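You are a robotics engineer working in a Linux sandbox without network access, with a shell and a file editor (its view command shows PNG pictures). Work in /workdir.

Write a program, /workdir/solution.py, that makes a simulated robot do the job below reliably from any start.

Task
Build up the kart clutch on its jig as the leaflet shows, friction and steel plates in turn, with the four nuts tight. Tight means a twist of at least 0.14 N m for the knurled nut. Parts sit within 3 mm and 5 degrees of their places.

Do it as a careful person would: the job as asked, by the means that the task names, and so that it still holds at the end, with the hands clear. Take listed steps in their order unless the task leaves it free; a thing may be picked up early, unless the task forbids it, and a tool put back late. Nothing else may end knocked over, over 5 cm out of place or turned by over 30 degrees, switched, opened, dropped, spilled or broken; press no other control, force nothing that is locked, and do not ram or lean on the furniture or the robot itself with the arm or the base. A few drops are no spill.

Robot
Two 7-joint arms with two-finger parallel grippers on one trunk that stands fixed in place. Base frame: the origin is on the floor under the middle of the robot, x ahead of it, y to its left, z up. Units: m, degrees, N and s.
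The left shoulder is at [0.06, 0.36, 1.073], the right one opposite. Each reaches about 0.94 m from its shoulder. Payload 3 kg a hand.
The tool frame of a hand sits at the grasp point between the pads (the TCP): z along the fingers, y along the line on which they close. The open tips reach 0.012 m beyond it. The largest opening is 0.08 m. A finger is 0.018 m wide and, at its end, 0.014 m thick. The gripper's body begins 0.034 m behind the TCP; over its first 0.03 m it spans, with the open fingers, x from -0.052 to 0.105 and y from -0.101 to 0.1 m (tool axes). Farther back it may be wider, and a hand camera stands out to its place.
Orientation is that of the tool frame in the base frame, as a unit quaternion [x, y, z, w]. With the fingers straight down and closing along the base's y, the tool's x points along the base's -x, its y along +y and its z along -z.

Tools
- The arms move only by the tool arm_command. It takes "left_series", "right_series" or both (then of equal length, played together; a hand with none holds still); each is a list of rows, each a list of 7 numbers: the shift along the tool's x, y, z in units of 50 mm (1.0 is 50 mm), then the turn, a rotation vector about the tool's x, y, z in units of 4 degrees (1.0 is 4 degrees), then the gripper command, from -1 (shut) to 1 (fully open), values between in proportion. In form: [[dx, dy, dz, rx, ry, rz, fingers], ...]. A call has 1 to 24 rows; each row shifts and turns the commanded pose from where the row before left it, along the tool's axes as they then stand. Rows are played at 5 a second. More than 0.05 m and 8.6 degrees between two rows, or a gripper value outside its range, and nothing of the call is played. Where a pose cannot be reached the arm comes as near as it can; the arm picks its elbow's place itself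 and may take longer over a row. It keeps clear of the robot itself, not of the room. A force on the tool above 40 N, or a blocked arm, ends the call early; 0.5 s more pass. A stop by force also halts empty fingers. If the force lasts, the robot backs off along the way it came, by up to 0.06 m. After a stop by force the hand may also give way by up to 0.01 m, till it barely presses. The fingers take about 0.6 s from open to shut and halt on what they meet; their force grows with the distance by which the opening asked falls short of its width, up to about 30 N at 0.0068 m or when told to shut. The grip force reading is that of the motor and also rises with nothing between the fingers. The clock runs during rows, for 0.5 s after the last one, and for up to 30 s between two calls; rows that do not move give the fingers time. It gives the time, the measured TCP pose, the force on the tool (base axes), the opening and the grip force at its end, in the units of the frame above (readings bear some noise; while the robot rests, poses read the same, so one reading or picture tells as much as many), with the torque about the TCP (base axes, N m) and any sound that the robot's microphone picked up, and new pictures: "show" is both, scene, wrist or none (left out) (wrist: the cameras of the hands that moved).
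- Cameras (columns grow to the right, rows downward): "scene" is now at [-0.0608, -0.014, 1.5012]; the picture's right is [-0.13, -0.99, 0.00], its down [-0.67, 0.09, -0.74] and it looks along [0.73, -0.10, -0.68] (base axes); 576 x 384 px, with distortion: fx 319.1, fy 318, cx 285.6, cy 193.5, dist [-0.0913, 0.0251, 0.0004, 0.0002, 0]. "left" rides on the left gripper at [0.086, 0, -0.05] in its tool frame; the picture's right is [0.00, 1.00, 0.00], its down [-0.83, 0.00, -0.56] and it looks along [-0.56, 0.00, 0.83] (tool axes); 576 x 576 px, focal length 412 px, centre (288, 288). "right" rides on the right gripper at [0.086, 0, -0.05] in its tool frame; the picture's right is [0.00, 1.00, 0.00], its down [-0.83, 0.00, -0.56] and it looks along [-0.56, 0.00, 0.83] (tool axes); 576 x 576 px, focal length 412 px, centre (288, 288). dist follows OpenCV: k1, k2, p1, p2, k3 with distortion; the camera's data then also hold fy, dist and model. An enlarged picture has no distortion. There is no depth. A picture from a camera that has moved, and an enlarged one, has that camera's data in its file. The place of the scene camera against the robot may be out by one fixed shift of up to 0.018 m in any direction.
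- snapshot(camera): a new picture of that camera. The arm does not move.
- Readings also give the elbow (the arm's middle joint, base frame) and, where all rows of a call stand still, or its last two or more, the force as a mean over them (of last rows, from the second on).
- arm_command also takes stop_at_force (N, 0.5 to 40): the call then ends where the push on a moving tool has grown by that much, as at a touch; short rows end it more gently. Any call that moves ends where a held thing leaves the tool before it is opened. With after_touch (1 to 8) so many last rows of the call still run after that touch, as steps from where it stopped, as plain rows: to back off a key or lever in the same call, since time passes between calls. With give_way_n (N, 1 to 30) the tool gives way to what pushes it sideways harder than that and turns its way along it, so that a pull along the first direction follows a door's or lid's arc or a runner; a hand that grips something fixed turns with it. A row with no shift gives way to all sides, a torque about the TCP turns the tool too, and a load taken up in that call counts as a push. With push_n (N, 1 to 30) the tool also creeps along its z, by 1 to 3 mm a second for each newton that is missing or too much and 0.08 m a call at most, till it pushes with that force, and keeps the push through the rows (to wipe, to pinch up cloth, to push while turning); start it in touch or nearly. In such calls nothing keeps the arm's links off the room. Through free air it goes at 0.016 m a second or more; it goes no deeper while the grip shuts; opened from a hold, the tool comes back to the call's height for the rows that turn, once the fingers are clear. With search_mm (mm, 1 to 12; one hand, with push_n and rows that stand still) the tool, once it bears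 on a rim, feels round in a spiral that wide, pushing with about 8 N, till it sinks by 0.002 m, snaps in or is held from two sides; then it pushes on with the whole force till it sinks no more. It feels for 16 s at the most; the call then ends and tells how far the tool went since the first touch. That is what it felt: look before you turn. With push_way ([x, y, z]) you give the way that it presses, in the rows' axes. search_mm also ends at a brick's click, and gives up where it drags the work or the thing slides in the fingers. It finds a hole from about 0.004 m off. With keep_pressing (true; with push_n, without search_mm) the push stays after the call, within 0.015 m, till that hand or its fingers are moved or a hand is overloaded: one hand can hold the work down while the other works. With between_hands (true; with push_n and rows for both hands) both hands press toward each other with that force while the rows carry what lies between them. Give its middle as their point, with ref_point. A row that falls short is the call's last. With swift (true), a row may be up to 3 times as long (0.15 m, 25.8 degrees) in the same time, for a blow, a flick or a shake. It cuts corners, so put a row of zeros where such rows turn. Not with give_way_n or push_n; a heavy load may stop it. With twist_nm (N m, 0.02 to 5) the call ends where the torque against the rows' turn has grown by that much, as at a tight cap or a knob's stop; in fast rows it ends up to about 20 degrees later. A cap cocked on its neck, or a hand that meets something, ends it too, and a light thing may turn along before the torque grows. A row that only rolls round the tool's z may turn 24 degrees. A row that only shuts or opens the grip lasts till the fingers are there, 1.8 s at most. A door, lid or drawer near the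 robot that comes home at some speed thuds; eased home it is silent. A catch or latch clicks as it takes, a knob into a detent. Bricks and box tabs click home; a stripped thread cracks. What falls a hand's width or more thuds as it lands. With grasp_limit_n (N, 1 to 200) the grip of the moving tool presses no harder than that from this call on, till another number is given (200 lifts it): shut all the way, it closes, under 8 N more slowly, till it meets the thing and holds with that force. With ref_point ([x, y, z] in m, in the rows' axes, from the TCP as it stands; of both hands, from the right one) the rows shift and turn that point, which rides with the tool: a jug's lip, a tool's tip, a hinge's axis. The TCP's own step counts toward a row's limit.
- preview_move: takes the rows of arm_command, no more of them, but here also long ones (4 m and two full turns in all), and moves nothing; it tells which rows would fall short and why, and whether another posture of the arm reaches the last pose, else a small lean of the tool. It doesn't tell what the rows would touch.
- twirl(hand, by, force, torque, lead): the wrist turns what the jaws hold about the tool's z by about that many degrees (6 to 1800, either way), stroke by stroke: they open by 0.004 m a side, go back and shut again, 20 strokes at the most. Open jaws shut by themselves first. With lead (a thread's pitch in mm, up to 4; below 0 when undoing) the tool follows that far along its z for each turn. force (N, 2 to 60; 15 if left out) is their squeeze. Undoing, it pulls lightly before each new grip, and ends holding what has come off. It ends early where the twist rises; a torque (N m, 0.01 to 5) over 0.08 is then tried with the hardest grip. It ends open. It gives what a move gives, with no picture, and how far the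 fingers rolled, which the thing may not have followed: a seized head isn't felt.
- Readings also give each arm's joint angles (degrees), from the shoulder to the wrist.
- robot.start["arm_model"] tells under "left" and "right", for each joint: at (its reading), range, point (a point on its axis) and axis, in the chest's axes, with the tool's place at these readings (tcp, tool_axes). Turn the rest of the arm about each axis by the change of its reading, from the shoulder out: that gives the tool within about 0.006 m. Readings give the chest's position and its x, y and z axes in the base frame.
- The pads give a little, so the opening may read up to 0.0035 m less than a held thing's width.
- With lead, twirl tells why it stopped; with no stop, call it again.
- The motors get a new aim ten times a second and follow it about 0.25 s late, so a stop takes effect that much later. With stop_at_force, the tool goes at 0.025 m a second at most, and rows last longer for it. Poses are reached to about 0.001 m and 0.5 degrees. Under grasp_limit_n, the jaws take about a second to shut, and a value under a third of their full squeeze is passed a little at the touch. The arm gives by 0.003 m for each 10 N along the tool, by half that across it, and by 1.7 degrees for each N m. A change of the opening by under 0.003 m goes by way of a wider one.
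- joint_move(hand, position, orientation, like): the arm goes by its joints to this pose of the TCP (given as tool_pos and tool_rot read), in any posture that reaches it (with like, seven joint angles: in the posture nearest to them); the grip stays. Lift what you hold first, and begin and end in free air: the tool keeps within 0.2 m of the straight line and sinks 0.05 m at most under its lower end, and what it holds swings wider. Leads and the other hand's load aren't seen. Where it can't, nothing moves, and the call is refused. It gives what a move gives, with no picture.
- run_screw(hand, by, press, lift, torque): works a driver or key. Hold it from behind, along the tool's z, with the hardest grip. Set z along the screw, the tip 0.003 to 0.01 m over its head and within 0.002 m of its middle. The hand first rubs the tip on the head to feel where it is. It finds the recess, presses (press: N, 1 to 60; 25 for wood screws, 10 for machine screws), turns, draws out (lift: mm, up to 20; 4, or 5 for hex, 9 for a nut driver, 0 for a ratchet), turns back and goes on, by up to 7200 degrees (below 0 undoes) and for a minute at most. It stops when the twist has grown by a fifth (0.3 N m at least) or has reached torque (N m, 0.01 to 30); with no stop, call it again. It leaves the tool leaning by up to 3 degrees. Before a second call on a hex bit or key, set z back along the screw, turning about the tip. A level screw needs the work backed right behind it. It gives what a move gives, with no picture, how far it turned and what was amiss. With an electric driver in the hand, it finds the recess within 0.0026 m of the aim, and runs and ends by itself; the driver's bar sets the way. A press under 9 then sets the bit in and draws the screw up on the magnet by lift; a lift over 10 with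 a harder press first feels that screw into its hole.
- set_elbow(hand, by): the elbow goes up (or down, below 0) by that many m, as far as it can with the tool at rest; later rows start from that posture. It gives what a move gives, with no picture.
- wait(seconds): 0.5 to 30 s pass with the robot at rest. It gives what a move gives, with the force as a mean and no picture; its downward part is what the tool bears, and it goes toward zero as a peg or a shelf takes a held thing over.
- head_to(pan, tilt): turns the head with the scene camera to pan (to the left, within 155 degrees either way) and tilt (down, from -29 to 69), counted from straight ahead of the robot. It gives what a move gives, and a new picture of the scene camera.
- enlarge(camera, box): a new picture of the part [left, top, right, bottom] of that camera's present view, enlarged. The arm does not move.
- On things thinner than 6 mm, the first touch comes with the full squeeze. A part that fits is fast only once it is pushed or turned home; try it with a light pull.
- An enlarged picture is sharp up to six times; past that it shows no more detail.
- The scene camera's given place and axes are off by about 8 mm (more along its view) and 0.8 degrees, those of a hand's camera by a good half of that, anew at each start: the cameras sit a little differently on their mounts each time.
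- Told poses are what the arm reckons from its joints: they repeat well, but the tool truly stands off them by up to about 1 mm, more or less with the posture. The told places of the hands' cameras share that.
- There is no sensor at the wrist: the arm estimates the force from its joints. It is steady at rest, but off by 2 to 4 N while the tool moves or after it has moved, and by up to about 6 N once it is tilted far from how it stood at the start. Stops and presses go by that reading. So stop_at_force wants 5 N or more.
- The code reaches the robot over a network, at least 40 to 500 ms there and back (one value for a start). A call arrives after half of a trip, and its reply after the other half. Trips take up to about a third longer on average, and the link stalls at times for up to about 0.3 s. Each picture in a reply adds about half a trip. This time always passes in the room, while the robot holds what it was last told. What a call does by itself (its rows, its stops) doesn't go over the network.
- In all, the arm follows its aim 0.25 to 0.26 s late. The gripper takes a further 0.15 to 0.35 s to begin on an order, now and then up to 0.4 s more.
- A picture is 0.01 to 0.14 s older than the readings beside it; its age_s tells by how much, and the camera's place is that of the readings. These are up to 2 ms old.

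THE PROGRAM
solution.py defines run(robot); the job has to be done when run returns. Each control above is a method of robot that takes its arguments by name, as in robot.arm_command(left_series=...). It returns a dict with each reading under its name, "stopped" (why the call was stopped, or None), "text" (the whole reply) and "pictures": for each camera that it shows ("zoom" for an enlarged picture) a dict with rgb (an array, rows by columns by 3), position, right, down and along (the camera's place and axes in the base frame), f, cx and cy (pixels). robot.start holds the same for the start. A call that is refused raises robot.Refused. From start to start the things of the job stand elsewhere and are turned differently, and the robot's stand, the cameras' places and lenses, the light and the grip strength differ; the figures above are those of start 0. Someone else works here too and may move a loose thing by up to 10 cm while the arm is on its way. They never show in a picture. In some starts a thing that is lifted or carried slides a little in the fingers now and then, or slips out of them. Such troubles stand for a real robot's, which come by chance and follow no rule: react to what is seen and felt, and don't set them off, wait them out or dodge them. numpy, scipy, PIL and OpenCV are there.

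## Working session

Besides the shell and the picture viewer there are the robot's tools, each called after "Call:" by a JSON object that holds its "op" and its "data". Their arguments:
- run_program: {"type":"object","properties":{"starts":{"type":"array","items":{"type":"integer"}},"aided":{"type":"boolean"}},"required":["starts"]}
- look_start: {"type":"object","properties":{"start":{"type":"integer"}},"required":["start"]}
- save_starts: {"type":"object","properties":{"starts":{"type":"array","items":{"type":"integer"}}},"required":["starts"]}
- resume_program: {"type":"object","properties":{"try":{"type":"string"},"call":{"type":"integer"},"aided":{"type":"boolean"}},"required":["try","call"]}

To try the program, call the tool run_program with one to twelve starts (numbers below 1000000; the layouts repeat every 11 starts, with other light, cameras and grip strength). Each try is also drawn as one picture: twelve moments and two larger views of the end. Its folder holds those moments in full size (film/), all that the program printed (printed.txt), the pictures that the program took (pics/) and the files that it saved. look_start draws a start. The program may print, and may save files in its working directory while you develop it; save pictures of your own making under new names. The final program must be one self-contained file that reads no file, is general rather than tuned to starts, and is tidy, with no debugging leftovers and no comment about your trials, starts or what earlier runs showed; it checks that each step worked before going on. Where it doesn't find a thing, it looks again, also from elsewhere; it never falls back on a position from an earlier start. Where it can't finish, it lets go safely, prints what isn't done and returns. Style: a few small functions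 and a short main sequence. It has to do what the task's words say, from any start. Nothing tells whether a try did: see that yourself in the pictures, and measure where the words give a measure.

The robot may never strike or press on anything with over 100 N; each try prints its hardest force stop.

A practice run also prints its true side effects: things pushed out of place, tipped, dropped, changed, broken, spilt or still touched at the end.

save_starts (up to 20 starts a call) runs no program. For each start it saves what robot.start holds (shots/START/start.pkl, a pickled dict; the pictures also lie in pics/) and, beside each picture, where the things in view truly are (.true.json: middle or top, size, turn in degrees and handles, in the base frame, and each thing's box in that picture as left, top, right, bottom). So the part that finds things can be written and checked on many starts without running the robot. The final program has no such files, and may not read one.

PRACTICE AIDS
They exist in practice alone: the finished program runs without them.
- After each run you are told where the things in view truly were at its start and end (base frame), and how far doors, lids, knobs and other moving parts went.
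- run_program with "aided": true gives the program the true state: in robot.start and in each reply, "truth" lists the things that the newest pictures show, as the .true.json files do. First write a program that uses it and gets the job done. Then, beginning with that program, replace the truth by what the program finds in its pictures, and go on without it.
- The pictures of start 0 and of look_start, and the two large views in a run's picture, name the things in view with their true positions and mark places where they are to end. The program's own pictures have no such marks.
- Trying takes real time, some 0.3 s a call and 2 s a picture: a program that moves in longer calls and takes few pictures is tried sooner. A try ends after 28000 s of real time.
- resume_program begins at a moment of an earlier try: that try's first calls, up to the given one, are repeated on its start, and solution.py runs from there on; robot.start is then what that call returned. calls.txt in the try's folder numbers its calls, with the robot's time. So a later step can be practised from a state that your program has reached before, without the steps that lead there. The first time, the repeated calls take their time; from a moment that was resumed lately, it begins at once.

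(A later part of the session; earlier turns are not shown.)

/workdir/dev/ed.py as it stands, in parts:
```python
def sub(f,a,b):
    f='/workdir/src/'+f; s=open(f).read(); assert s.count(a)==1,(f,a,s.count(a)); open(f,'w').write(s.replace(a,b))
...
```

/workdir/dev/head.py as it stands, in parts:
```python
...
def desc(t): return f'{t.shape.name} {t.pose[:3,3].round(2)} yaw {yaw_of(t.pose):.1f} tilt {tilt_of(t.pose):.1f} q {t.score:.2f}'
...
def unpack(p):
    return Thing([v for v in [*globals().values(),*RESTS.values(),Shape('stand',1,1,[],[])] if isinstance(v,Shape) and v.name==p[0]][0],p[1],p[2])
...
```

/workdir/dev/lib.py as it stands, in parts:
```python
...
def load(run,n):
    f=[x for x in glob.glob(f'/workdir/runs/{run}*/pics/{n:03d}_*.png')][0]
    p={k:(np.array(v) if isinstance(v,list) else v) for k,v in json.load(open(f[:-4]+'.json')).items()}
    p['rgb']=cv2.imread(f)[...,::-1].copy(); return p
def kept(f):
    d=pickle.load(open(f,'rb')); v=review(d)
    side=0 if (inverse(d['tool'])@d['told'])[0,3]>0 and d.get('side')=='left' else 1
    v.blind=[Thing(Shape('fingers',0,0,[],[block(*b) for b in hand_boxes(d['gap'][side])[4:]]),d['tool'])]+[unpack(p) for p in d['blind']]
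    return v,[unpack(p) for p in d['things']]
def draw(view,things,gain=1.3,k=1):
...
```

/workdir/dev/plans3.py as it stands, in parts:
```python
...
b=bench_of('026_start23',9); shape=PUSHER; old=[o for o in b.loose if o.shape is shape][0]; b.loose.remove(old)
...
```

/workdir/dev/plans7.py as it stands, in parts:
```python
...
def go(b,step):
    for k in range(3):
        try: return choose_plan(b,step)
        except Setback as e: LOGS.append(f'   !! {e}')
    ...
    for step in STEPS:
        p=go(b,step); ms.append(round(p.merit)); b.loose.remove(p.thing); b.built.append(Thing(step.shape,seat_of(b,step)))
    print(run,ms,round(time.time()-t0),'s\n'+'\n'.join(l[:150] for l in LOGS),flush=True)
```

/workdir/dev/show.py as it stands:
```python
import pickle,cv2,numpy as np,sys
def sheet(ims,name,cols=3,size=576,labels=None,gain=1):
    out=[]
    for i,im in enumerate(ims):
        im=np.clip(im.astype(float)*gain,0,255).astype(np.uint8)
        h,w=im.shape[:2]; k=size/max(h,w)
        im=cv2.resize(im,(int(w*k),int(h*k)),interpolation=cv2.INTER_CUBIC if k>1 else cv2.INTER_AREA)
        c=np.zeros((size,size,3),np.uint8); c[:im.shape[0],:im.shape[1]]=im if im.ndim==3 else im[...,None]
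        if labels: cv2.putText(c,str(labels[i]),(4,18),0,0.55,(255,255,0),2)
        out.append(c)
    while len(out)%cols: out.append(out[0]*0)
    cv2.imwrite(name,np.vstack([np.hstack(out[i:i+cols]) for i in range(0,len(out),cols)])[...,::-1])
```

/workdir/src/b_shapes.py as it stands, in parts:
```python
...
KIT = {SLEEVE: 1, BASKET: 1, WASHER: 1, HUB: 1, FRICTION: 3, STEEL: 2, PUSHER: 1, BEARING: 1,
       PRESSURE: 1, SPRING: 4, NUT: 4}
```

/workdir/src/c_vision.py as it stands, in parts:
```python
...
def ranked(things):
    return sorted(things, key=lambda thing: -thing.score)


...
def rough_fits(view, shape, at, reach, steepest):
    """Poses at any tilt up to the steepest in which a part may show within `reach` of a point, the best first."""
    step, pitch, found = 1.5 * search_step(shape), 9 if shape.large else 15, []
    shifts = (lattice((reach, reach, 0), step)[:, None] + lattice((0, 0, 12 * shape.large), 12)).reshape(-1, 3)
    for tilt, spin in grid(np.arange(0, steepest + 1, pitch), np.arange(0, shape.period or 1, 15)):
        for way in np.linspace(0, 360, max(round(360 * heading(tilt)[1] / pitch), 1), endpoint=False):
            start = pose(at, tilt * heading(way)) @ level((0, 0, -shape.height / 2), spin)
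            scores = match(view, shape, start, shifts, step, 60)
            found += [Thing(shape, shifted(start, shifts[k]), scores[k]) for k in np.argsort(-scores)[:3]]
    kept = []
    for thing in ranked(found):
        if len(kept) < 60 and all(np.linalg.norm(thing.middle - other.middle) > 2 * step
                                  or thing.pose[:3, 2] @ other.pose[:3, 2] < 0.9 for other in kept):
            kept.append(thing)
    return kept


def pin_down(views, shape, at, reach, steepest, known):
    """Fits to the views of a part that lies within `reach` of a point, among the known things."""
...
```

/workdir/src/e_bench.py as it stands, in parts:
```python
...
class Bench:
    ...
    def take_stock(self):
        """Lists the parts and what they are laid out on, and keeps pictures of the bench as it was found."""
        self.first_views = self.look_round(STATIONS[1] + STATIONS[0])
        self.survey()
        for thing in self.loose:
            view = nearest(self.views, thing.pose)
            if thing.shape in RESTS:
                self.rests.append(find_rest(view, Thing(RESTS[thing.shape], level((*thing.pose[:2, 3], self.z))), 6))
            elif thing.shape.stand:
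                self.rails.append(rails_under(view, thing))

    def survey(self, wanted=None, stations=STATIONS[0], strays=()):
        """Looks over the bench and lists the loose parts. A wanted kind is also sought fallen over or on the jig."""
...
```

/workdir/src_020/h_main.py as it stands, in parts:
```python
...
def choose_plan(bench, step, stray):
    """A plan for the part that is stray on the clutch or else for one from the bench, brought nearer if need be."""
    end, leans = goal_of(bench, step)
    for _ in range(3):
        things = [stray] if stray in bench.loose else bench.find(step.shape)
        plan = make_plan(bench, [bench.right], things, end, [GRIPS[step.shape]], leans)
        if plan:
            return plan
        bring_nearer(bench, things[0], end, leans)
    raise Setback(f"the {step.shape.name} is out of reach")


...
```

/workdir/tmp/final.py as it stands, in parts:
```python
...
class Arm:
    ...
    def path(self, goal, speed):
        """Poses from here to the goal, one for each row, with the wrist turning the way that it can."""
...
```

```bash
cd /workdir; for s in 52 53; do awk '{print} /survey/{exit}' runs/032_start$s/log.txt | grep exam | cut -c1-170; done; cat > dev/ex52.py <<'E'
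exec(open('/workdir/dev/lib.py').read())
ims=[]
for run,c in [a.split(':') for a in sys.argv[1:]]:
    fs=sorted(glob.glob(f'/workdir/runs/{run}/k{int(c):04d}_*.pkl')); d=pickle.load(open(fs[0],'rb'))
    views=[kept(f)[0] for f in fs]; shape=unpack((d['shape'],0,0)).shape; known=[unpack(p) for p in d['known']]
    sc=shows_colour; shows_colour=lambda v,t:True
    fits=ranked(pin_down(views,shape,np.array(d['at']),d['reach'],0,known)); shows_colour=sc
    print(run,c,d['at']); [print('    ',desc(f),[sc(v,f) for v in views]) for f in fits[:4]]
    ims+=[draw(v,fits[:1]) for v in views]
sheet(ims,'/workdir/tmp/a.png',4,450)
E
python3 dev/ex52.py 032_start52:62 $(for s in 53; do awk '{print} /survey/{exit}' runs/032_start$s/log.txt | grep "exam.*none" | sed "s/^\[\([0-9]*\) .*/032_start$s:\1/"; done)
```

```text
[58 127s w324] examined clutch spring [ 699.52 -307.91  738.8 ] yaw -0.0 tilt 0.0 q 0.66 [ 0.39 -1.25  0.4 ] T[701, -308, 740, 768] y-104.0 t0 2 1
[62 133s w331] examined clutch spring [ 670.26 -206.44  752.4 ] none T[671, -208, 740, 768] y-94.0 t0 2 0
[66 139s w338] examined clutch spring [ 659.93 -148.93  738.82] yaw 0.0 tilt 0.0 q 0.64 [-0.24 -0.86  0.42] T[661, -149, 740, 768] y-90.0 t0 2 1
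[70 145s w346] examined pusher [ 733.79 -134.49  746.17] yaw -0.0 tilt 0.0 q 0.56 [-0.15 -0.47 -0.23] T[735, -135, 748, 768] y-85.0 t0 2 1
[74 151s w355] examined knurled nut [ 632.95 -185.1   738.63] yaw 7.5 tilt 0.0 q 0.67 [-0.35 -0.77  0.23] T[601, -96, 740, 751] y-75.0 t0 2 1
[78 158s w364] examined release bearing [ 708.39 -182.51  738.3 ] yaw 0.0 tilt 0.0 q 0.71 [-0.07 -0.87 -0.1 ] T[709, -183, 740, 748] y-87.0 t0 2 1
[82 164s w373] examined clutch spring [ 700.24 -307.55  738.32] yaw -0.0 tilt 0.0 q 0.67 [13.15 14.21 -0.08] T[701, -308, 740, 768] y-104.0 t0 2 1
[86 170s w382] examined clutch spring [ 764.19 -113.43  752.4 ] none T[672, -107, 740, 768] y-93.0 t0 2 0
[90 176s w390] examined clutch spring [760.3  -98.26 752.4 ] none T[672, -107, 740, 768] y-93.0 t0 2 0
[94 182s w399] examined clutch spring [ 777.06 -227.17  722.68] yaw 0.0 tilt 4.2 q 0.30 [ 10.65  12.5  -15.75] T[701, -308, 740, 768] y-104.0 t0 2 1
[98 189s w408] examined clutch spring [872.19 -97.35 752.4 ] none T[701, -308, 740, 768] y-104.0 t0 2 0
[58 140s w357] examined clutch spring [ 791.11 -267.28  753.8 ] none T[760, -327, 740, 768] y-99.0 t0 2 0
[62 148s w366] examined pusher [ 724.71 -140.76  747.45] yaw -0.0 tilt 0.0 q 0.59 [ 0.69  1.36 -0.35] T[725, -142, 748, 768] y-90.0 t0 2 1
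[66 155s w374] examined clutch spring [ 651.24 -268.6   739.98] yaw 0.0 tilt 0.0 q 0.71 [ 8.84 17.99  0.18] T[652, -270, 740, 768] y-82.0 t0 2 1
[70 162s w383] examined clutch spring [ 769.   -284.23  753.8 ] none T[760, -327, 740, 768] y-99.0 t0 2 0
[74 170s w391] examined clutch spring [ 770.77 -258.02  753.8 ] none T[760, -327, 740, 768] y-99.0 t0 2 0
[78 177s w401] examined clutch spring [ 781.13 -275.13  753.8 ] none T[760, -327, 740, 768] y-99.0 t0 2 0
[82 184s w410] examined clutch spring [ 764.49 -241.91  753.8 ] none T[760, -327, 740, 768] y-99.0 t0 2 0
032_start52 62 [ 670.26 -206.44  752.4 ]
     clutch spring [ 708.05 -182.92  718.28] yaw 0.0 tilt 2.9 q 0.54 [np.False_, np.False_]
032_start53 58 [ 791.11 -267.28  753.8 ]
     clutch spring [ 823.54 -247.13  714.51] yaw 0.0 tilt 0.0 q 0.17 [np.False_, np.False_]
     clutch spring [ 832.5  -244.35  714.32] yaw -0.0 tilt 3.3 q 0.17 [np.False_, np.False_]
032_start53 70 [ 769.   -284.23  753.8 ]
     clutch spring [ 775.71 -301.01  756.72] yaw -0.0 tilt 0.0 q 0.14 [np.False_, np.False_]
     clutch spring [ 784.36 -302.02  746.07] yaw 0.0 tilt 3.4 q 0.14 [np.False_, np.False_]
032_start53 74 [ 770.77 -258.02  753.8 ]
032_start53 78 [ 781.13 -275.13  753.8 ]
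     clutch spring [ 794.   -255.73  750.3 ] yaw -0.0 tilt 7.0 q 0.17 [np.False_, np.True_]
     clutch spring [ 790.11 -252.52  753.85] yaw -0.0 tilt 7.0 q 0.17 [np.False_, np.True_]
032_start53 82 [ 764.49 -241.91  753.8 ]
     clutch spring [ 772.26 -230.23  723.43] yaw 0.0 tilt 11.2 q 0.37 [np.True_, np.True_]
```

View /workdir/tmp/a.png

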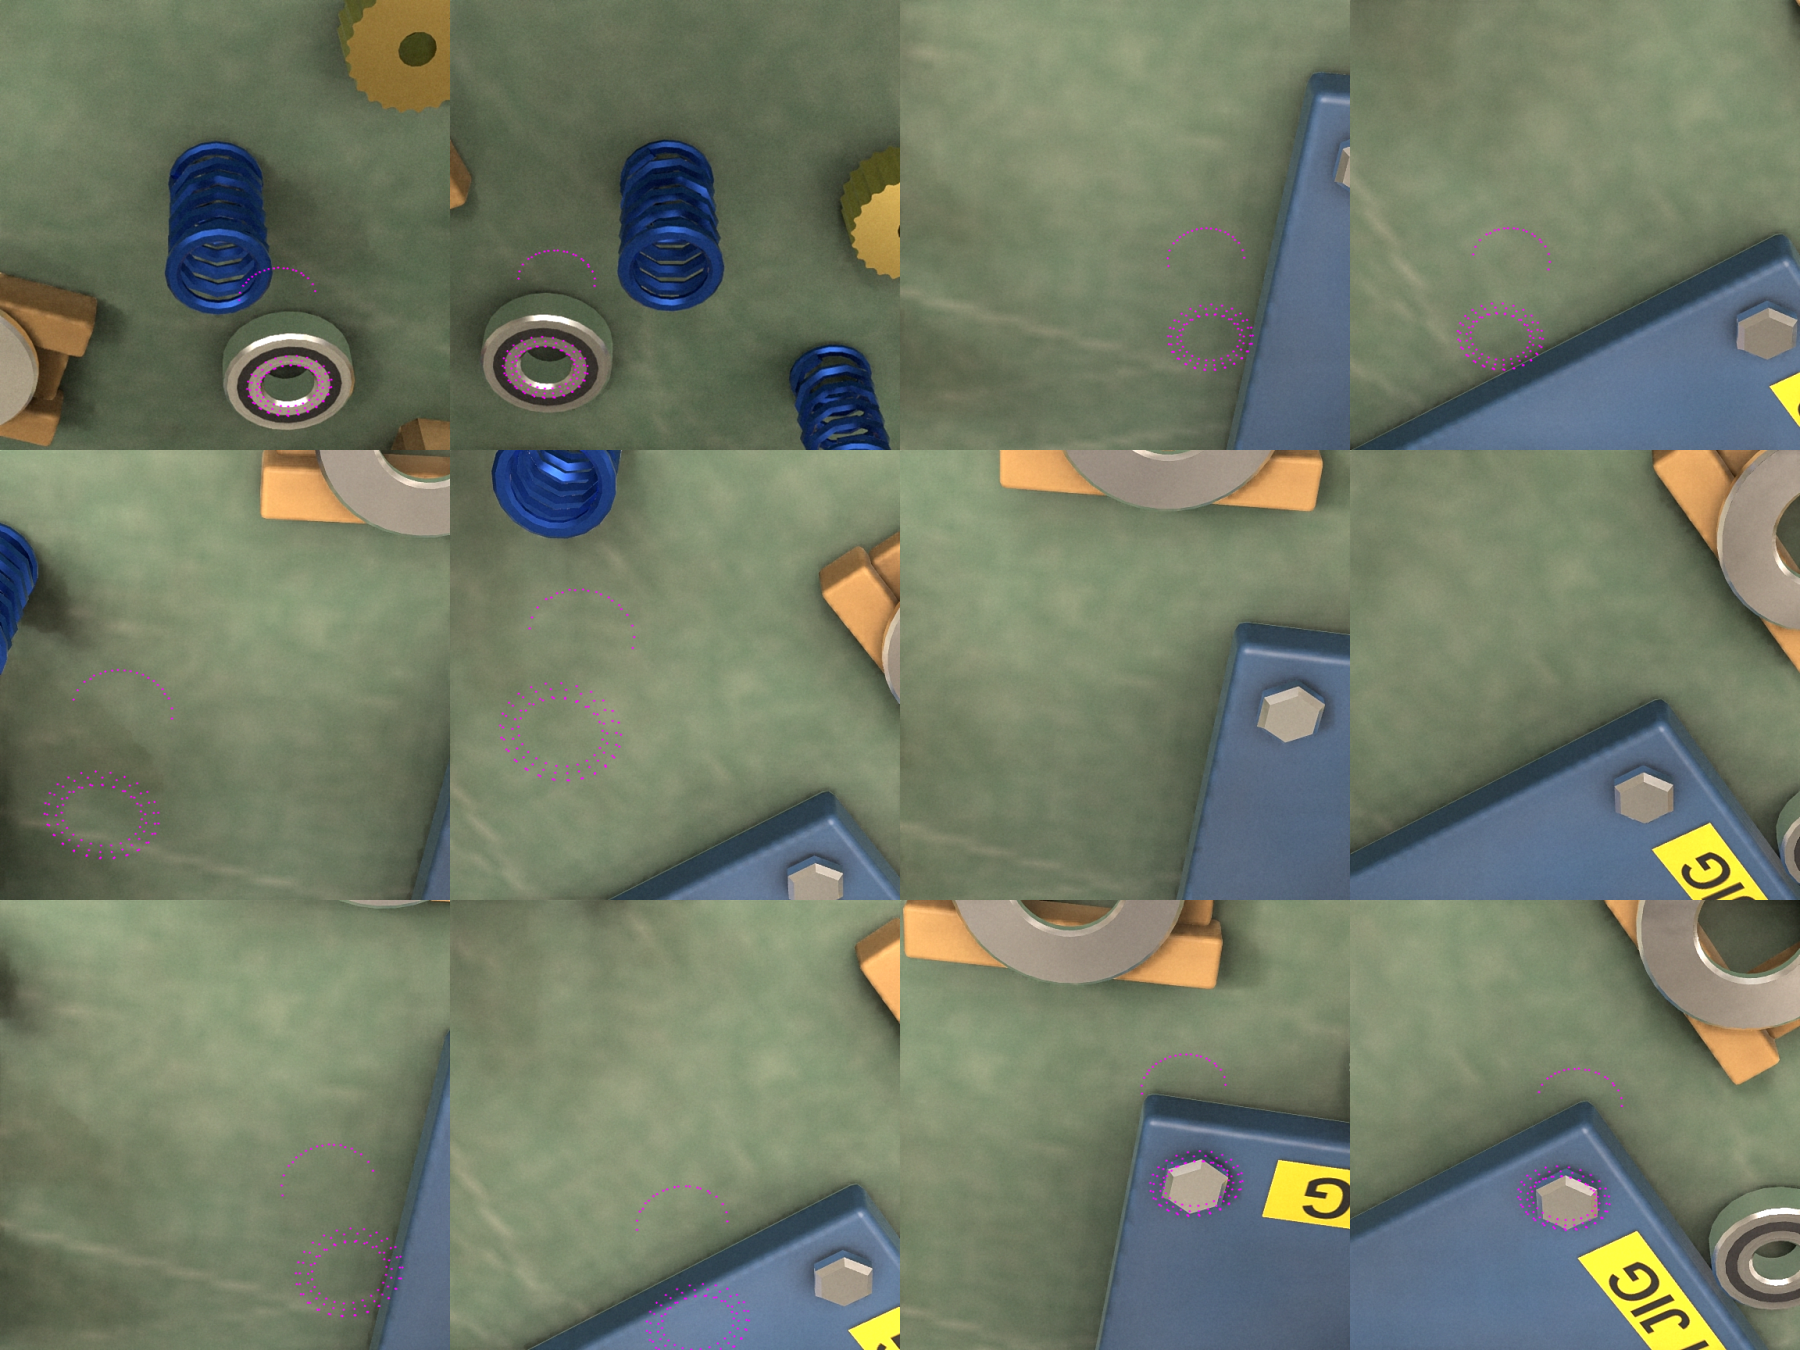

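```bash
cd /workdir; python3 - <<'E'
import sys; sys.path.insert(0,'dev')
from ed import *
sub('c_vision.py','for k in np.argsort(-scores)[:3]]\n    kept','for k in np.argsort(-scores)[:3 if tilt else 80]]\n    kept')
sub('e_bench.py','''        self.survey()
        for thing in self.loose:''','''        for _ in range(3):
            if any(map(self.lacks, KIT)):
                self.survey()
        for thing in self.loose:''')
s=open('dev/plans7.py').read().replace("        p=go(b,step); ms","        if not any(t.shape is step.shape for t in b.loose): continue\n        p=go(b,step); ms"); open('dev/plans7.py','w').write(s)
E
export OMP_NUM_THREADS=1; python3 dev/ex52.py 032_start52:62 032_start52:58 032_start52:70 032_start52:78 & timeout 550 python3 dev/plans7.py 032_start{52..56} 031_start44 031_start41 > tmp/pb.txt; wait; cut -c1-170 tmp/pb.txt
```

```text
032_start52 62 [ 670.26 -206.44  752.4 ]
     clutch spring [ 670.62 -207.08  738.15] yaw -0.0 tilt 0.0 q 0.64 [np.True_, np.True_]
     clutch spring [ 670.62 -207.15  738.06] yaw -0.0 tilt 0.0 q 0.64 [np.True_, np.True_]
     clutch spring [ 670.62 -207.15  738.06] yaw -0.0 tilt 0.0 q 0.64 [np.True_, np.True_]
     clutch spring [ 670.62 -207.16  738.05] yaw -0.0 tilt 0.0 q 0.64 [np.True_, np.True_]
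032_start52 58 [ 699.13 -306.65  752.4 ]
     clutch spring [ 699.53 -307.86  738.81] yaw -0.0 tilt 0.0 q 0.66 [np.True_, np.True_]
     clutch spring [ 699.53 -307.86  738.81] yaw -0.0 tilt 0.0 q 0.66 [np.True_, np.True_]
     clutch spring [ 699.51 -307.9   738.81] yaw -0.0 tilt 0.0 q 0.66 [np.True_, np.True_]
     clutch spring [ 699.51 -307.91  738.8 ] yaw -0.0 tilt 0.0 q 0.66 [np.True_, np.True_]
032_start52 70 [ 733.94 -134.01  756.4 ]
     pusher [ 733.76 -134.52  746.19] yaw -0.0 tilt 0.0 q 0.56 [np.True_, np.True_]
     pusher [ 733.79 -134.49  746.17] yaw -0.0 tilt 0.0 q 0.56 [np.True_, np.True_]
     pusher [ 733.79 -134.49  746.17] yaw -0.0 tilt 0.0 q 0.56 [np.True_, np.True_]
     pusher [ 733.79 -134.49  746.17] yaw -0.0 tilt 0.0 q 0.56 [np.True_, np.True_]
032_start52 78 [ 708.46 -181.64  742.4 ]
     release bearing [ 708.39 -182.51  738.3 ] yaw 0.0 tilt 0.0 q 0.71 [np.True_, np.True_]
     release bearing [ 708.39 -182.51  738.3 ] yaw 0.0 tilt 0.0 q 0.71 [np.True_, np.True_]
     release bearing [ 708.39 -182.51  738.3 ] yaw 0.0 tilt 0.0 q 0.71 [np.True_, np.True_]
     release bearing [ 708.39 -182.51  738.3 ] yaw 0.0 tilt 0.0 q 0.71 [np.True_, np.True_]
032_start52 [23, 4, 19, 21, 18, 18, 15, 18, 18, 20, 22, 23, 21, 21, 23, 22, 25, 22, 24] 9 s
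   move friction plate [826. 168.] left lean 0 merit 21.4 w53.0 tool tilt [0, 0] end [663.  16. 750.] tilt 0
   move pressure plate [820.   9.] left lean 21 merit 20.4 w33.4 tool tilt [21, 21] end [663.  16. 750.] tilt 0
032_start53 [23, 4, 19, 21, 18, 18, 13, 18, 18, 20, 22, 23, 21, 21, 23, 22, 25, 22, 24] 8 s
   move friction plate [825. 166.] left lean 0 merit 21.4 w53.0 tool tilt [0, 0] end [669.  18. 752.] tilt 0
   move pressure plate [860.  10.] left lean 28 merit 15.7 w33.4 tool tilt [28, 28] end [669.  18. 752.] tilt 0
032_start54 [22, 4, 19, 21, 18, 18, 14, 18, 18, 20, 22, 18, 21, 21, 23, 24, 22, 25, 22, 24] 14 s
   move release bearing [ 696. -182.] right lean 0 merit 24.0 w24.8 tool tilt [0, 0] end [ 735. -411.  740.] tilt 0
   move clutch hub [ 882. -562.] right lean -14 merit -1.0 w9.5 tool tilt [14, 14] end [ 775. -611.  740.] tilt 0
   move friction plate [826. 157.] left lean 7 merit 19.7 w53.0 tool tilt [7, 7] end [658.  21. 752.] tilt 0
032_start55 [23, 4, 19, 21, 17, 18, 17, 18, 17, 21, 22, 23, 21, 21, 23, 24, 22, 25, 22, 24] 12 s
   move clutch hub [ 951. -493.] right lean -35 merit -7.2 w9.5 tool tilt [35, 35] end [ 835. -429.  740.] tilt 0
   move friction plate [672. 196.] left lean 0 merit 24.4 w53.0 tool tilt [0, 0] end [659.  36. 752.] tilt 0
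   move friction plate [831. 151.] left lean 7 merit 18.7 w53.0 tool tilt [7, 7] end [659.  36. 752.] tilt 0
   move pressure plate [862.  -6.] left lean -35 merit 12.8 w33.4 tool tilt [35, 35] end [659.  36. 752.] tilt 0
032_start56 [21, 4, 19, 17, 18, 18, 18, 18, 18, 21, 22, 23, 22, 22, 24, 24, 22, 25, 22, 24] 12 s
   move friction plate [653. 214.] left lean 0 merit 24.1 w53.0 tool tilt [0, 0] end [688.  58. 752.] tilt 0
   move friction plate [843. 189.] left lean 7 merit 18.6 w53.0 tool tilt [7, 7] end [688.  58. 752.] tilt 0
   move pressure plate [850.  30.] left lean 28 merit 18.6 w33.4 tool tilt [28, 28] end [688.  58. 752.] tilt 0
031_start44 [23, 4, 19, 21, 18, 18, 18, 18, 18, 21, 22, 23, 21, 21, 23, 24, 22, 25, 22, 24] 12 s
   move clutch hub [ 951. -494.] right lean -35 merit -7.4 w9.5 tool tilt [35, 35] end [ 835. -471.  740.] tilt 0
   move friction plate [672. 195.] left lean 0 merit 24.4 w53.0 tool tilt [0, 0] end [659.  36. 752.] tilt 0
   move friction plate [831. 151.] left lean 7 merit 18.8 w53.0 tool tilt [7, 7] end [659.  36. 752.] tilt 0
   move pressure plate [862.  -5.] left lean -35 merit 12.9 w33.4 tool tilt [35, 35] end [659.  36. 752.] tilt 0
031_start41 [23, 4, 19, 21, 18, 18, 15, 18, 18, 20, 22, 23, 21, 21, 23, 24, 22, 25, 22, 24] 11 s
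   move friction plate [828. 168.] left lean 0 merit 21.1 w53.0 tool tilt [0, 0] end [666.  14. 752.] tilt 0
   move pressure plate [823.   8.] left lean 21 merit 19.9 w33.4 tool tilt [21, 21] end [666.  14. 752.] tilt 0
```

```bash
cd /workdir && cat dev/final.py && wc -l src/*.py && ls runs | tail -15
```

```text
import glob,re,ast,py_compile,builtins,sys
src=''.join(open(f).read() for f in sorted(glob.glob('/workdir/src/*.py')))
hook=re.compile(r'\s*(note\(|keep\(|\[keep\(|keep_survey\(|checkpoint\(|robot = Counted\()')
out=''.join(l for l in src.splitlines(True) if not hook.match(l)).rstrip()+'\n'
out=re.sub(r'\n+(# -{20,})',r'\n\n\n\1',out)
tree=ast.parse(out)
names=[n for n in ast.walk(tree) if isinstance(n,ast.Name)]
loaded={n.id for n in names if isinstance(n.ctx,ast.Load)}|{n.attr for n in ast.walk(tree) if isinstance(n,ast.Attribute) and isinstance(n.ctx,ast.Load)}
defined={n.id for n in names if isinstance(n.ctx,ast.Store)}|{n.name for n in ast.walk(tree) if isinstance(n,(ast.FunctionDef,ast.ClassDef))}
defined|={(a.asname or a.name) for n in ast.walk(tree) if isinstance(n,(ast.Import,ast.ImportFrom)) for a in n.names}
defined|={n.attr for n in ast.walk(tree) if isinstance(n,ast.Attribute) and isinstance(n.ctx,ast.Store)}
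args={a.arg for n in ast.walk(tree) if isinstance(n,ast.arguments) for a in n.args+[x for x in (n.vararg,n.kwarg) if x]}|{n.name for n in ast.walk(tree) if isinstance(n,ast.ExceptHandler)}
print('unused',defined-loaded)
print('undefined',{n.id for n in names if isinstance(n.ctx,ast.Load)}-defined-args-set(dir(builtins)))
for f in ast.walk(tree):
    if isinstance(f,ast.FunctionDef):
        ns=[n for n in ast.walk(f) if isinstance(n,ast.Name)]
        un=({n.id for n in ns if isinstance(n.ctx,ast.Store)}|{a.arg for a in f.args.args})-{n.id for n in ns if isinstance(n.ctx,ast.Load)}-{'_'}
        if un: print('unused local',f.name,un)
print(len(out.splitlines()),'lines; longest',max(map(len,out.splitlines())),'over 120:',sum(len(l)>120 for l in out.splitlines()))
dest=sys.argv[1] if len(sys.argv)>1 else '/workdir/solution.py'
open(dest,'w').write(out); py_compile.compile(dest,doraise=True)
  113 src/a_geometry.py
  199 src/b_shapes.py
  377 src/c_vision.py
  157 src/d_arm.py
  240 src/e_bench.py
  289 src/f_handling.py
   66 src/g_nuts.py
  200 src/h_main.py
 1641 total
031_start42
031_start43
031_start44
031_start45
031_start46
032_start47
032_start48
032_start49
032_start50
032_start51
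032_start52
032_start53
032_start54
032_start55
032_start56
```

```bash
cd /workdir && cat src/a_geometry.py src/b_shapes.py src/d_arm.py
```

```text
"""Builds up the kart clutch on its jig, part by part, in the order of the leaflet.

The hand cameras are first calibrated on the jig's label. Each part is then found by fitting a
model of its edges to the pictures: on the bench, in the fingers and at last in its seat.
Lengths are in mm and angles in degrees. Poses are 4 x 4 matrices in the robot's base frame.
"""
import copy
import itertools
from dataclasses import dataclass, field, replace

import cv2
import numpy as np
from scipy.optimize import least_squares
from scipy.spatial.transform import Rotation


class Setback(Exception):
    """A step did not work out."""


class Missing(Exception):
    """A step cannot be done, however often it is tried."""


# ---------------------------------------------------------------- geometry

def pose(at=(0, 0, 0), turn=(0, 0, 0)):
    """The pose at a point, turned by a rotation vector."""
    matrix = np.eye(4)
    matrix[:3, :3] = Rotation.from_rotvec(np.array(turn, float), degrees=True).as_matrix()
    matrix[:3, 3] = at
    return matrix


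def level(at, yaw=0.0):
    return pose(at, (0, 0, yaw))


def shifted(frame, by):
    return pose(by) @ frame


def raised(frame, by):
    return shifted(frame, (0, 0, by))


def spun(frame, angle):
    """A pose turned about its own z axis."""
    return frame @ level((0, 0, 0), angle)


def tipped(frame, turn, height):
    """A pose turned by a rotation vector in its own axes, about the point at that height on its z axis."""
    return frame @ pose((0, 0, height), turn) @ pose((0, 0, -height))


def nudged(frame, change):
    """A pose shifted by change[:3] and turned about its own origin by change[3:], in base axes."""
    return pose(frame[:3, 3] + change[:3], change[3:]) @ shifted(frame, -frame[:3, 3])


def carry(frame, points):
    """Points given in a frame, in the axes of its parent."""
    return np.asarray(points, float) @ frame[:3, :3].T + frame[:3, 3]


def inverse(frame):
    return np.linalg.inv(frame)


def turn_of(frame):
    return Rotation.from_matrix(frame[:3, :3]).as_rotvec(degrees=True)


def yaw_of(frame):
    return np.degrees(np.arctan2(frame[1, 0] - frame[0, 1], frame[0, 0] + frame[1, 1]))


def tilt_of(frame):
    return np.degrees(np.arccos(np.clip(frame[2, 2], -1, 1)))


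def bearing_of(vector):
    return np.degrees(np.arctan2(vector[1], vector[0]))


def heading(angle):
    return np.array([np.cos(np.radians(angle)), np.sin(np.radians(angle)), 0.0])


def wrap(angle, period=360.0):
    return (angle + period / 2) % period - period / 2


def apart(a, b):
    """The level distance between two poses."""
    return np.linalg.norm(a[:2, 3] - b[:2, 3])


def grid(*axes):
    return np.stack(np.meshgrid(*axes, indexing="ij"), -1).reshape(-1, len(axes))


def span(half, step):
    count = int(np.ceil(half / step - 1e-9))
    return np.arange(-count, count + 1) * step


def lattice(reach, step):
    """Shifts within a reach along x, y and z."""
    return grid(*(span(half, step) for half in reach))


# ---------------------------------------------------------------- the parts

def ring(radius, z, at=(0, 0), count=None):
    """Points of a level circle, each with its tangent."""
    angle = np.linspace(0, 2 * np.pi, count or int(np.clip(3 * radius, 24, 96)), endpoint=False)
    cos, sin, zero = np.cos(angle), np.sin(angle), 0 * angle
    return np.stack([at[0] + radius * cos, at[1] + radius * sin, z + zero, -sin, cos, zero], 1)


def outline(corners, count=3):
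    """Points along the straight lines from corner to corner, each with its tangent."""
    corners, share = np.array(corners, float), (np.arange(count)[:, None] + 1) / (count + 1)
    return np.vstack([np.hstack([a + share * (b - a), np.tile((b - a) / np.linalg.norm(b - a), (count, 1))])
                      for a, b in zip(corners, corners[1:])])


def around(edges, count, first=0.0):
    """Edges repeated at equal angles round the z axis."""
    turns = [level((0, 0, 0), first + 360 * k / count) for k in range(count)]
    return np.vstack([np.hstack([carry(turn, edges[:, :3]), carry(turn, edges[:, 3:])]) for turn in turns])


def tube(inner, outer, bottom, top, at=(0, 0)):
    """The signed distance from an upright tube, as a function of points."""
    def distance(points):
        radius = np.hypot(points[..., 0] - at[0], points[..., 1] - at[1])
        across = np.maximum(radius - outer, inner - radius if inner else -np.inf)
        return np.maximum(across, np.maximum(bottom - points[..., 2], points[..., 2] - top))
    return distance


def block(low, high):
    """The signed distance from a box, as a function of points."""
    low, high = np.array(low, float), np.array(high, float)
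    return lambda points: np.maximum(low - points, points - high).max(-1)


@dataclass(eq=False)
class Shape:
    """A kind of part, with the origin in the middle of its underside."""
    name: str
    radius: float
    height: float
    edges: list
    solids: list
    rods: list = field(default_factory=list)  # upright cylinders whose sides show: x, y, radius, bottom, top
    period: float = 0.0                       # the turn after which it looks the same; 0 if round
    stand: float = 0.0                        # how far over the bench it is laid out
    colour: str = "grey"
    face: list = field(default_factory=list)  # circles that show this colour: radius, height
    waist: float = 0.0                        # the height at which its widest part begins
    steepest: float = 55.0                    # the greatest tilt at which it may come to lie
    spins: tuple = ()                         # turns to try with a round part, for the sake of its knurl

    @property
    def large(self):
        return self.radius > 50

    @property
    def topples(self):
        return self.steepest >= 90

    def distance(self, points):
        return np.min([solid(points) for solid in self.solids], 0)

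    def resting(self, at, yaw, tilt):
        """Its pose with the middle over a point of a surface, and its top leaning toward `yaw`."""
        cos, sin, _ = heading(tilt)
        drop = self.radius * sin + (self.height / 2 - self.waist) * abs(cos)
        return tipped(level(np.add(at, (0, 0, drop - self.height / 2)), yaw), (0, tilt, 0), self.height / 2)


@dataclass(eq=False)
class Thing:
    shape: Shape
    pose: np.ndarray
    score: float = 1.0

    @property
    def middle(self):
        return carry(self.pose, (0, 0, self.shape.height / 2))

    @property
    def points(self):
        return carry(self.pose, np.vstack(self.shape.edges)[::3, :3])

    @property
    def top(self):
        return self.middle[2] + self.extent((0, 0, 1))

    @property
    def fallen(self):
        return tilt_of(self.pose) > 65

    def extent(self, way):
        """How far it reaches from its middle in a direction."""
        along = min(abs(self.pose[:3, 2] @ way), 1)
        return self.shape.radius * np.sqrt(1 - along ** 2) + self.shape.height / 2 * along

    @property
    def promise(self):
        """Its score in a view from afar, where large parts show less well but are seldom mistaken."""
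        return self.score + 0.15 * self.shape.large

    def distance(self, points):
        return self.shape.distance(carry(inverse(self.pose), points))

    def matches(self, other):
        return self.shape is other.shape and apart(self.pose, other.pose) < 4


def clearance(points, things):
    """The least distance between the points and the things; below 0 if a point is inside one."""
    near = [thing for thing in things
            if np.linalg.norm(points[:, :2] - thing.middle[:2], axis=1).min() < thing.shape.radius + 15]
    return min([thing.distance(points).min() for thing in near], default=10.0)


def both_ends(height, *circles):
    """Circles (radius, depth) at the two ends of a part."""
    return [ring(radius, z) for radius, depth in circles for z in (depth, height - depth)]


def square(half, z, count=5):
    return around(outline([(half, -half, z), (half, half, z)], count), 4)


POSTS = [tuple(27.5 * heading(45 + 90 * k)[:2]) for k in range(4)]
LABEL = np.array([[-6.6, -45, 0], [-6.6, 45, 0], [6.6, -45, 0], [6.6, 45, 0]])
LABEL_ON_JIG = np.array([-59.0, 0, 10.5])

SHAFT = Shape("shaft", 8, 53.4, [square(4.0, 53.4), square(5.8, 50.8)], [tube(0, 4, 43, 53)])
STUD = Shape("stud", 3, 103, [ring(2.2, 103)], [tube(0, 2.8, 86, 102.4)], rods=[(0, 0, 3, 96, 101.5)])
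JIG = Shape("jig", 100, 53.4, [ring(20.7, 22), ring(21.7, 21), *SHAFT.edges],
            [block((-70, -70, 0), (70, 70, 10)), tube(0, 21.5, 10, 22), tube(0, 7.8, 22, 43), tube(0, 4, 43, 53)],
            rods=[(0, 0, 8, 24, 41)], period=90)
SLEEVE = Shape("bronze sleeve", 12.5, 18,
               both_ends(18, (9.4, 0), (11.75, 0), (8.7, 0.7), (12.45, 0.7)),
               [tube(8.9, 12.3, 0, 17.4)], rods=[(0, 0, 12.45, 2, 16)], colour="yellow", face=[(10.6, 18)],
               steepest=90)
BASKET = Shape("clutch basket", 63, 47,
               [ring(13.2, 15.3), ring(61.6, 15), ring(61.6, 9.5),
                around(outline([(59.2, -14.1, 47), (60.9, 0, 47), (59.2, 14.1, 47)], 4), 8, 22.5),
                around(outline([(56.8, -13.6, 47), (58.4, 0, 47), (56.8, 13.6, 47)], 4), 8, 22.5),
                around(outline([(54.7, -14.5, 42), (54.7, -14.5, 16), (56.6, 0, 15.3), (54.7, 14.5, 16),
                                (54.7, 14.5, 42)], 3), 8, 22.5)],
               [tube(13.3, 61.2, 0, 15), tube(57, 61, 15, 46.5)], period=45, face=[(35, 15.3)])
WASHER = Shape("thrust washer", 18, 3,
               [ring(9.4, 3), ring(17.3, 3), ring(8.7, 2.3), ring(17.95, 2.3), ring(8.7, 0.5), ring(17.95, 0.5)],
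               [tube(8.9, 17.7, 0.7, 2.4)], stand=9, face=[(13.4, 3)])
HUB = Shape("clutch hub", 54, 60,
            [ring(54, 4), ring(54, 0), ring(13, 18), ring(32.2, 17.4), square(6.15, 18),
             around(outline([(35, -7.2, 18), (36.7, -7.6, 18), (37.7, 0, 18), (36.7, 7.6, 18), (35, 7.2, 18)], 2), 8)]
            + [ring(2.2, 60, at, 12) for at in POSTS],
            [tube(0, 53.7, 0, 3.8), tube(32.4, 36.5, 0, 17.5), tube(8, 12.8, 0, 17.8)]
            + [tube(0, 4.8, 0, 43, at) for at in POSTS] + [tube(0, 2.8, 0, 59.5, at) for at in POSTS],
            rods=[(*at, 5, 20, 42) for at in POSTS] + [(*at, 3, 47, 58) for at in POSTS], period=90, face=[(46, 4)])
FRICTION = Shape("friction plate", 61, 3.4,
                 [ring(40.2, 2.8), ring(41, 3.2), ring(54.3, 3.2),
                  around(outline([(55, -6.1, 2.8), (60.5, -6.1, 2.8), (60.5, 6.1, 2.8), (55, 6.1, 2.8)]), 8),
                  around(outline([(42, -1.2, 3.2), (53, -1.2, 3.2)]), 16),
                  around(outline([(42, 1.2, 3.2), (53, 1.2, 3.2)]), 16)],
                 [tube(40.4, 54.6, 0, 2.7)], period=45, stand=12, colour="brown", face=[(47.5, 3.2)])
STEEL = Shape("steel plate", 54, 2.2,
              [ring(54, 2.2), around(outline([(38.3, -8.8, 2.2), (39.3, 0, 2.2), (38.3, 8.8, 2.2)]), 8),
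               around(outline([(39, -3.6, 2.2), (35, -3.6, 2.2), (35, 3.6, 2.2), (39, 3.6, 2.2)], 4), 8, 22.5)],
              [tube(39.5, 53.8, 0, 2.1)], period=45, stand=12, face=[(47, 2.2)])
PUSHER = Shape("pusher", 11, 20,
               [ring(10.95, 12), ring(10.95, 8), ring(4.0, 20), ring(4.8, 19.2), ring(4.8, 12),
                ring(5.0, 0), ring(5.8, 0.7), ring(5.8, 8)],
               [tube(0, 10.7, 8, 11.8), tube(0, 4.6, 0, 19.3), tube(0, 5.6, 0, 8)],
               rods=[(0, 0, 4.8, 13, 19), (0, 0, 5.8, 1, 7)], stand=8, face=[(8, 12), (2, 20)],
               waist=8, steepest=180)
BEARING = Shape("release bearing", 13, 8,
                both_ends(8, (5.8, 0), (8.1, 0), (10.3, 0), (12.3, 0), (5.05, 0.7), (12.95, 0.7)),
                [tube(5.3, 12.7, 0.6, 7.4)], rods=[(0, 0, 12.95, 1.5, 6.5)], face=[(9.2, 8)], steepest=90)
PRESSURE = Shape("pressure plate", 54, 16,
                 [ring(54, 5), ring(54, 0), ring(8.6, 16), ring(7.8, 15.2), ring(16.2, 16), ring(17, 15.2)]
                 + [ring(5.6, 5, at) for at in POSTS],
                 [tube(17, 53.7, 0, 4.8), tube(8, 16.8, 0, 15.3)], period=90, stand=12, colour="red", face=[(44, 5)])
SPRING = Shape("clutch spring", 8.5, 28,
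               both_ends(28, (6.6, 0), (7.9, 0), (5.9, 0.7), (8.4, 0.7)),
               [tube(6.2, 8.2, 0, 27.3)], colour="blue", face=[(7.2, 28)], steepest=90)
NUT = Shape("knurled nut", 11, 11,
            both_ends(11, (2.88, 0)) + [around(ring(radius, z, count=1), 24, first) for radius, first in ((11, 0), (10.35, 7.5))
                                for z in (0, 11)],
            [tube(3.1, 10.2, 0, 10.8)], rods=[(0, 0, 10.97, 1, 10)], colour="yellow", face=[(6.8, 11)], steepest=90,
            spins=(0, -2, 2, -5, 5, 7.5))
RAILS = Shape("rails", 80, 12, [], [block((-75, y - 4, 0), (75, y + 4, 12)) for y in (-30, 30)])
RESTS = {WASHER: Shape("washer's rest", 31, 9,
                       [around(outline([(9, -24.8, 9), (17.4, -24.8, 9), (17.4, 0, 9), (17.4, 24.8, 9), (9, 24.8, 9)], 5), 2)],
                       [block((-17.3, -24.7, 0), (17.3, 24.7, 8.9))], period=180),
         PUSHER: Shape("pusher's rest", 25, 16, [around(outline([(17.5, -13.5, 16), (17.5, 13.5, 16)], 12), 4)],
                       [block((-17.4, -17.4, 0), (17.4, 17.4, 15.9))], period=90)}

KIT = {SLEEVE: 1, BASKET: 1, WASHER: 1, HUB: 1, FRICTION: 3, STEEL: 2, PUSHER: 1, BEARING: 1,
       PRESSURE: 1, SPRING: 4, NUT: 4}


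# ---------------------------------------------------------------- the arms

DOWN = pose(turn=(0, 180, 0))
TIP = 12.0            # how far the fingertips reach beyond the TCP
FINGER = 14.0         # the thickness of a fingertip
STRETCH = 712.0       # the longest distance from shoulder to wrist that is asked of an arm
PARKED = [-16, -17, 0, 141, 0, 56, -16]  # joint angles


def tool_pose(at, yaw, lean=0.0):
    """Fingers down at `at`, with the camera looking along `yaw` and the fingers leaning that way."""
    return level(at, yaw) @ pose(turn=(0, -lean, 0)) @ DOWN


def hand_boxes(gap):
    """Fingers, body, camera and housing as boxes in the tool frame."""
    boxes = [((-21, -101, -64), (21, 101, -34)), ((-31, -101, -100), (31, 101, -64)),
             ((-53, -18, -75), (-25, 18, -34)), ((70, -16, -75), (105, 16, -36))]
    for side in (-1, 1):
        for half_width, inner, outer, back, front in ((9, 0, FINGER, -7, TIP), (10, 7, 20, -20, -7), (11, 7, 27, -34, -20)):
            near, far = sorted(side * (gap / 2 + np.array([inner, outer])))
            boxes.append(((-half_width, near, back), (half_width, far, front)))
    return boxes


def hand_points(gap):
    return np.vstack([grid(*(np.linspace(a, b, 2 + int((b - a) / 5)) for a, b in zip(low[:2], high[:2])), [high[2]])
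                      for low, high in hand_boxes(gap)])


def hand_depth(tool):
    """How far the open hand reaches below its TCP."""
    return -(hand_points(80) @ tool[2, :3]).min()


class Arm:
    def __init__(self, robot, side):
        self.robot, self.side, self.reply = robot, side, robot.start
        self.sign = 1 if side == "left" else -1
        shoulder = robot.start["arm_model"][side]["point"][0]
        self.shoulder = 1000 * (np.array(shoulder) + robot.start["chest position"])
        whole = View(robot.start["pictures"][side])
        self.camera, self.focal, self.pixels = inverse(self.pose) @ whole.told, whole.focal, len(whole.rgb)
        self.mount = np.eye(4)
        self.asked_gap = 80.0

    def reading(self, name):
        return np.array(self.reply[f"{self.side}_{name}"], float)

    @property
    def pose(self):
        return pose(1000 * self.reading("tool_pos"), Rotation.from_quat(self.reading("tool_rot")).as_rotvec(degrees=True))

    @property
    def gap(self):
        return 1000 * float(self.reading("grip_width"))

    @property
    def force(self):
        return self.reading("wrist_force")

    def azimuth(self, point):
        return bearing_of(point - self.shoulder)

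    def wrist_turn(self, tool):
        """The tool's yaw, counted from the middle of the range of the last joint."""
        return wrap(yaw_of(tool @ DOWN) - self.azimuth(tool[:3, 3]) + 47 * self.sign)

    def slack(self, tool):
        """How much further the arm could stretch at this pose."""
        offset = carry(tool, (0, 0, -207)) - self.shoulder
        along = offset @ tool[:3, 2]
        return STRETCH - np.hypot(along, np.sqrt(offset @ offset - along ** 2) - 88)

    def reaches(self, tool):
        return self.slack(tool) >= 0 and abs(self.wrist_turn(tool)) < 150

    def path(self, goal, speed):
        """Poses from here to the goal, one for each row, with the wrist turning the way that it can."""
        ends = []
        for tool in (self.pose, goal):
            yaw = self.wrist_turn(tool) + self.azimuth(tool[:3, 3]) - 47 * self.sign
            ends.append(np.r_[tool[:3, 3], turn_of(tool @ DOWN @ level((0, 0, 0), -yaw))[:2], yaw])
        change = ends[1] - ends[0]
        rows = max(np.linalg.norm(change[:3]) / (speed / 5), np.linalg.norm(change[3:]) / min(7.8, speed / 12))
        steps = [0.4, 0.8] + [1.0] * int(np.ceil(rows - 2.4)) + [0.8, 0.4] if rows > 2 else [1.0] * int(rows + 1)
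        stages = ends[0] + np.outer(np.r_[0, np.cumsum(steps)] / sum(steps), change)
        return [pose(s[:3], (*s[3:5], 0)) @ level((0, 0, 0), s[5]) @ DOWN for s in stages]

    def play(self, poses, gaps=None, **options):
        """Goes through the poses, one for each row after the first. Tells whether a stop that was asked for came."""
        gaps = np.clip(gaps or [self.asked_gap] * (len(poses) - 1), 0, 80).tolist()
        steps = [inverse(a) @ b for a, b in zip(poses, poses[1:])]
        rows = [[*(step[:3, 3] / 50).tolist(), *(turn_of(step) / 4).tolist(), gap / 40 - 1] for step, gap in zip(steps, gaps)]
        self.asked_gap = gaps[-1]
        for first in range(0, len(rows), 24):
            self.reply = self.robot.arm_command(**{f"{self.side}_series": rows[first:first + 24]}, **options)
            why = self.reply["stopped"]
            if why and ("left the tool" in why or not options.keys() - {"swift"}):
                raise Setback(f"the {self.side} arm was {why}")
            if why:
                return True
        return False

    def move(self, goal, speed=230.0, settle=0, **options):
        """Goes straight to the goal at `speed` mm/s. Tells whether a stop that was asked for came."""
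        stopped = self.play(self.path(goal, speed) + [goal] * settle, **options)
        if not stopped and np.linalg.norm(self.pose[:3, 3] - goal[:3, 3]) > 15:
            raise Setback(f"the {self.side} arm fell short")
        return stopped

    def feel(self, goal):
        """Goes gently toward the goal, as far as it can without pushing."""
        return self.move(goal, settle=2, stop_at_force=6)

    def line_up(self, goal):
        """Goes gently to the goal, and comes again from a little higher if the tool ends beside it."""
        for tries_left in (2, 1, 0):
            if self.feel(goal) or apart(self.pose, goal) < 0.7 or not tries_left:
                return
            note("line up", self.pose[:3, 3] - goal[:3, 3])
            self.move(raised(goal, 4), 60)

    def take_posture(self, angles):
        """Brings the joints near to these angles, with the tool where it is."""
        self.reply = self.robot.joint_move(hand=self.side, position=self.reading("tool_pos").tolist(),
                                           orientation=self.reading("tool_rot").tolist(), like=angles)

    def set_gap(self, gap):
        self.play([self.pose] * 2, [gap])

    def look(self, at=None, size=0.0):
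        """A picture of the hand's camera: the whole view, or one enlarged to `size` mm round a point."""
        fingers = Shape("fingers", 0, 0, [], [block(*box) for box in hand_boxes(self.gap)[4:]])
        if at is None:
            picture = self.robot.snapshot(camera=self.side)["pictures"][self.side]
        else:
            local = carry(inverse(self.pose @ self.camera @ self.mount), at)
            zoom, limit = self.focal / max(local[2], 30), self.pixels
            half = int(np.clip(zoom * size / 2, limit / 12, limit / 2))
            u, v = np.clip(zoom * local[:2] + limit / 2, half, limit - half).astype(int).tolist()
            picture = self.robot.enlarge(camera=self.side, box=[u - half, v - half, u + half, v + half])["pictures"]["zoom"]
        return View(picture, self.mount, [Thing(fingers, self.pose)])

    def close_up(self, thing, margin):
        return self.look(thing.middle, 2.3 * thing.shape.radius + thing.shape.height / 2 + margin)

    def viewpoint(self, at, yaw, lean, distance, aside=0.0):
        """A pose in reach that shows a point from at least that distance, `aside` degrees over the picture's middle."""
        turn = tool_pose((0, 0, 0), self.azimuth(at) + yaw, lean)
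        for extra in range(0, 400, 10):
            tool = shifted(turn, at - carry(turn @ self.camera @ pose(turn=(aside, 0, 0)), (0, 0, distance + extra)))
            if self.reaches(tool):
                return tool
        return None
```

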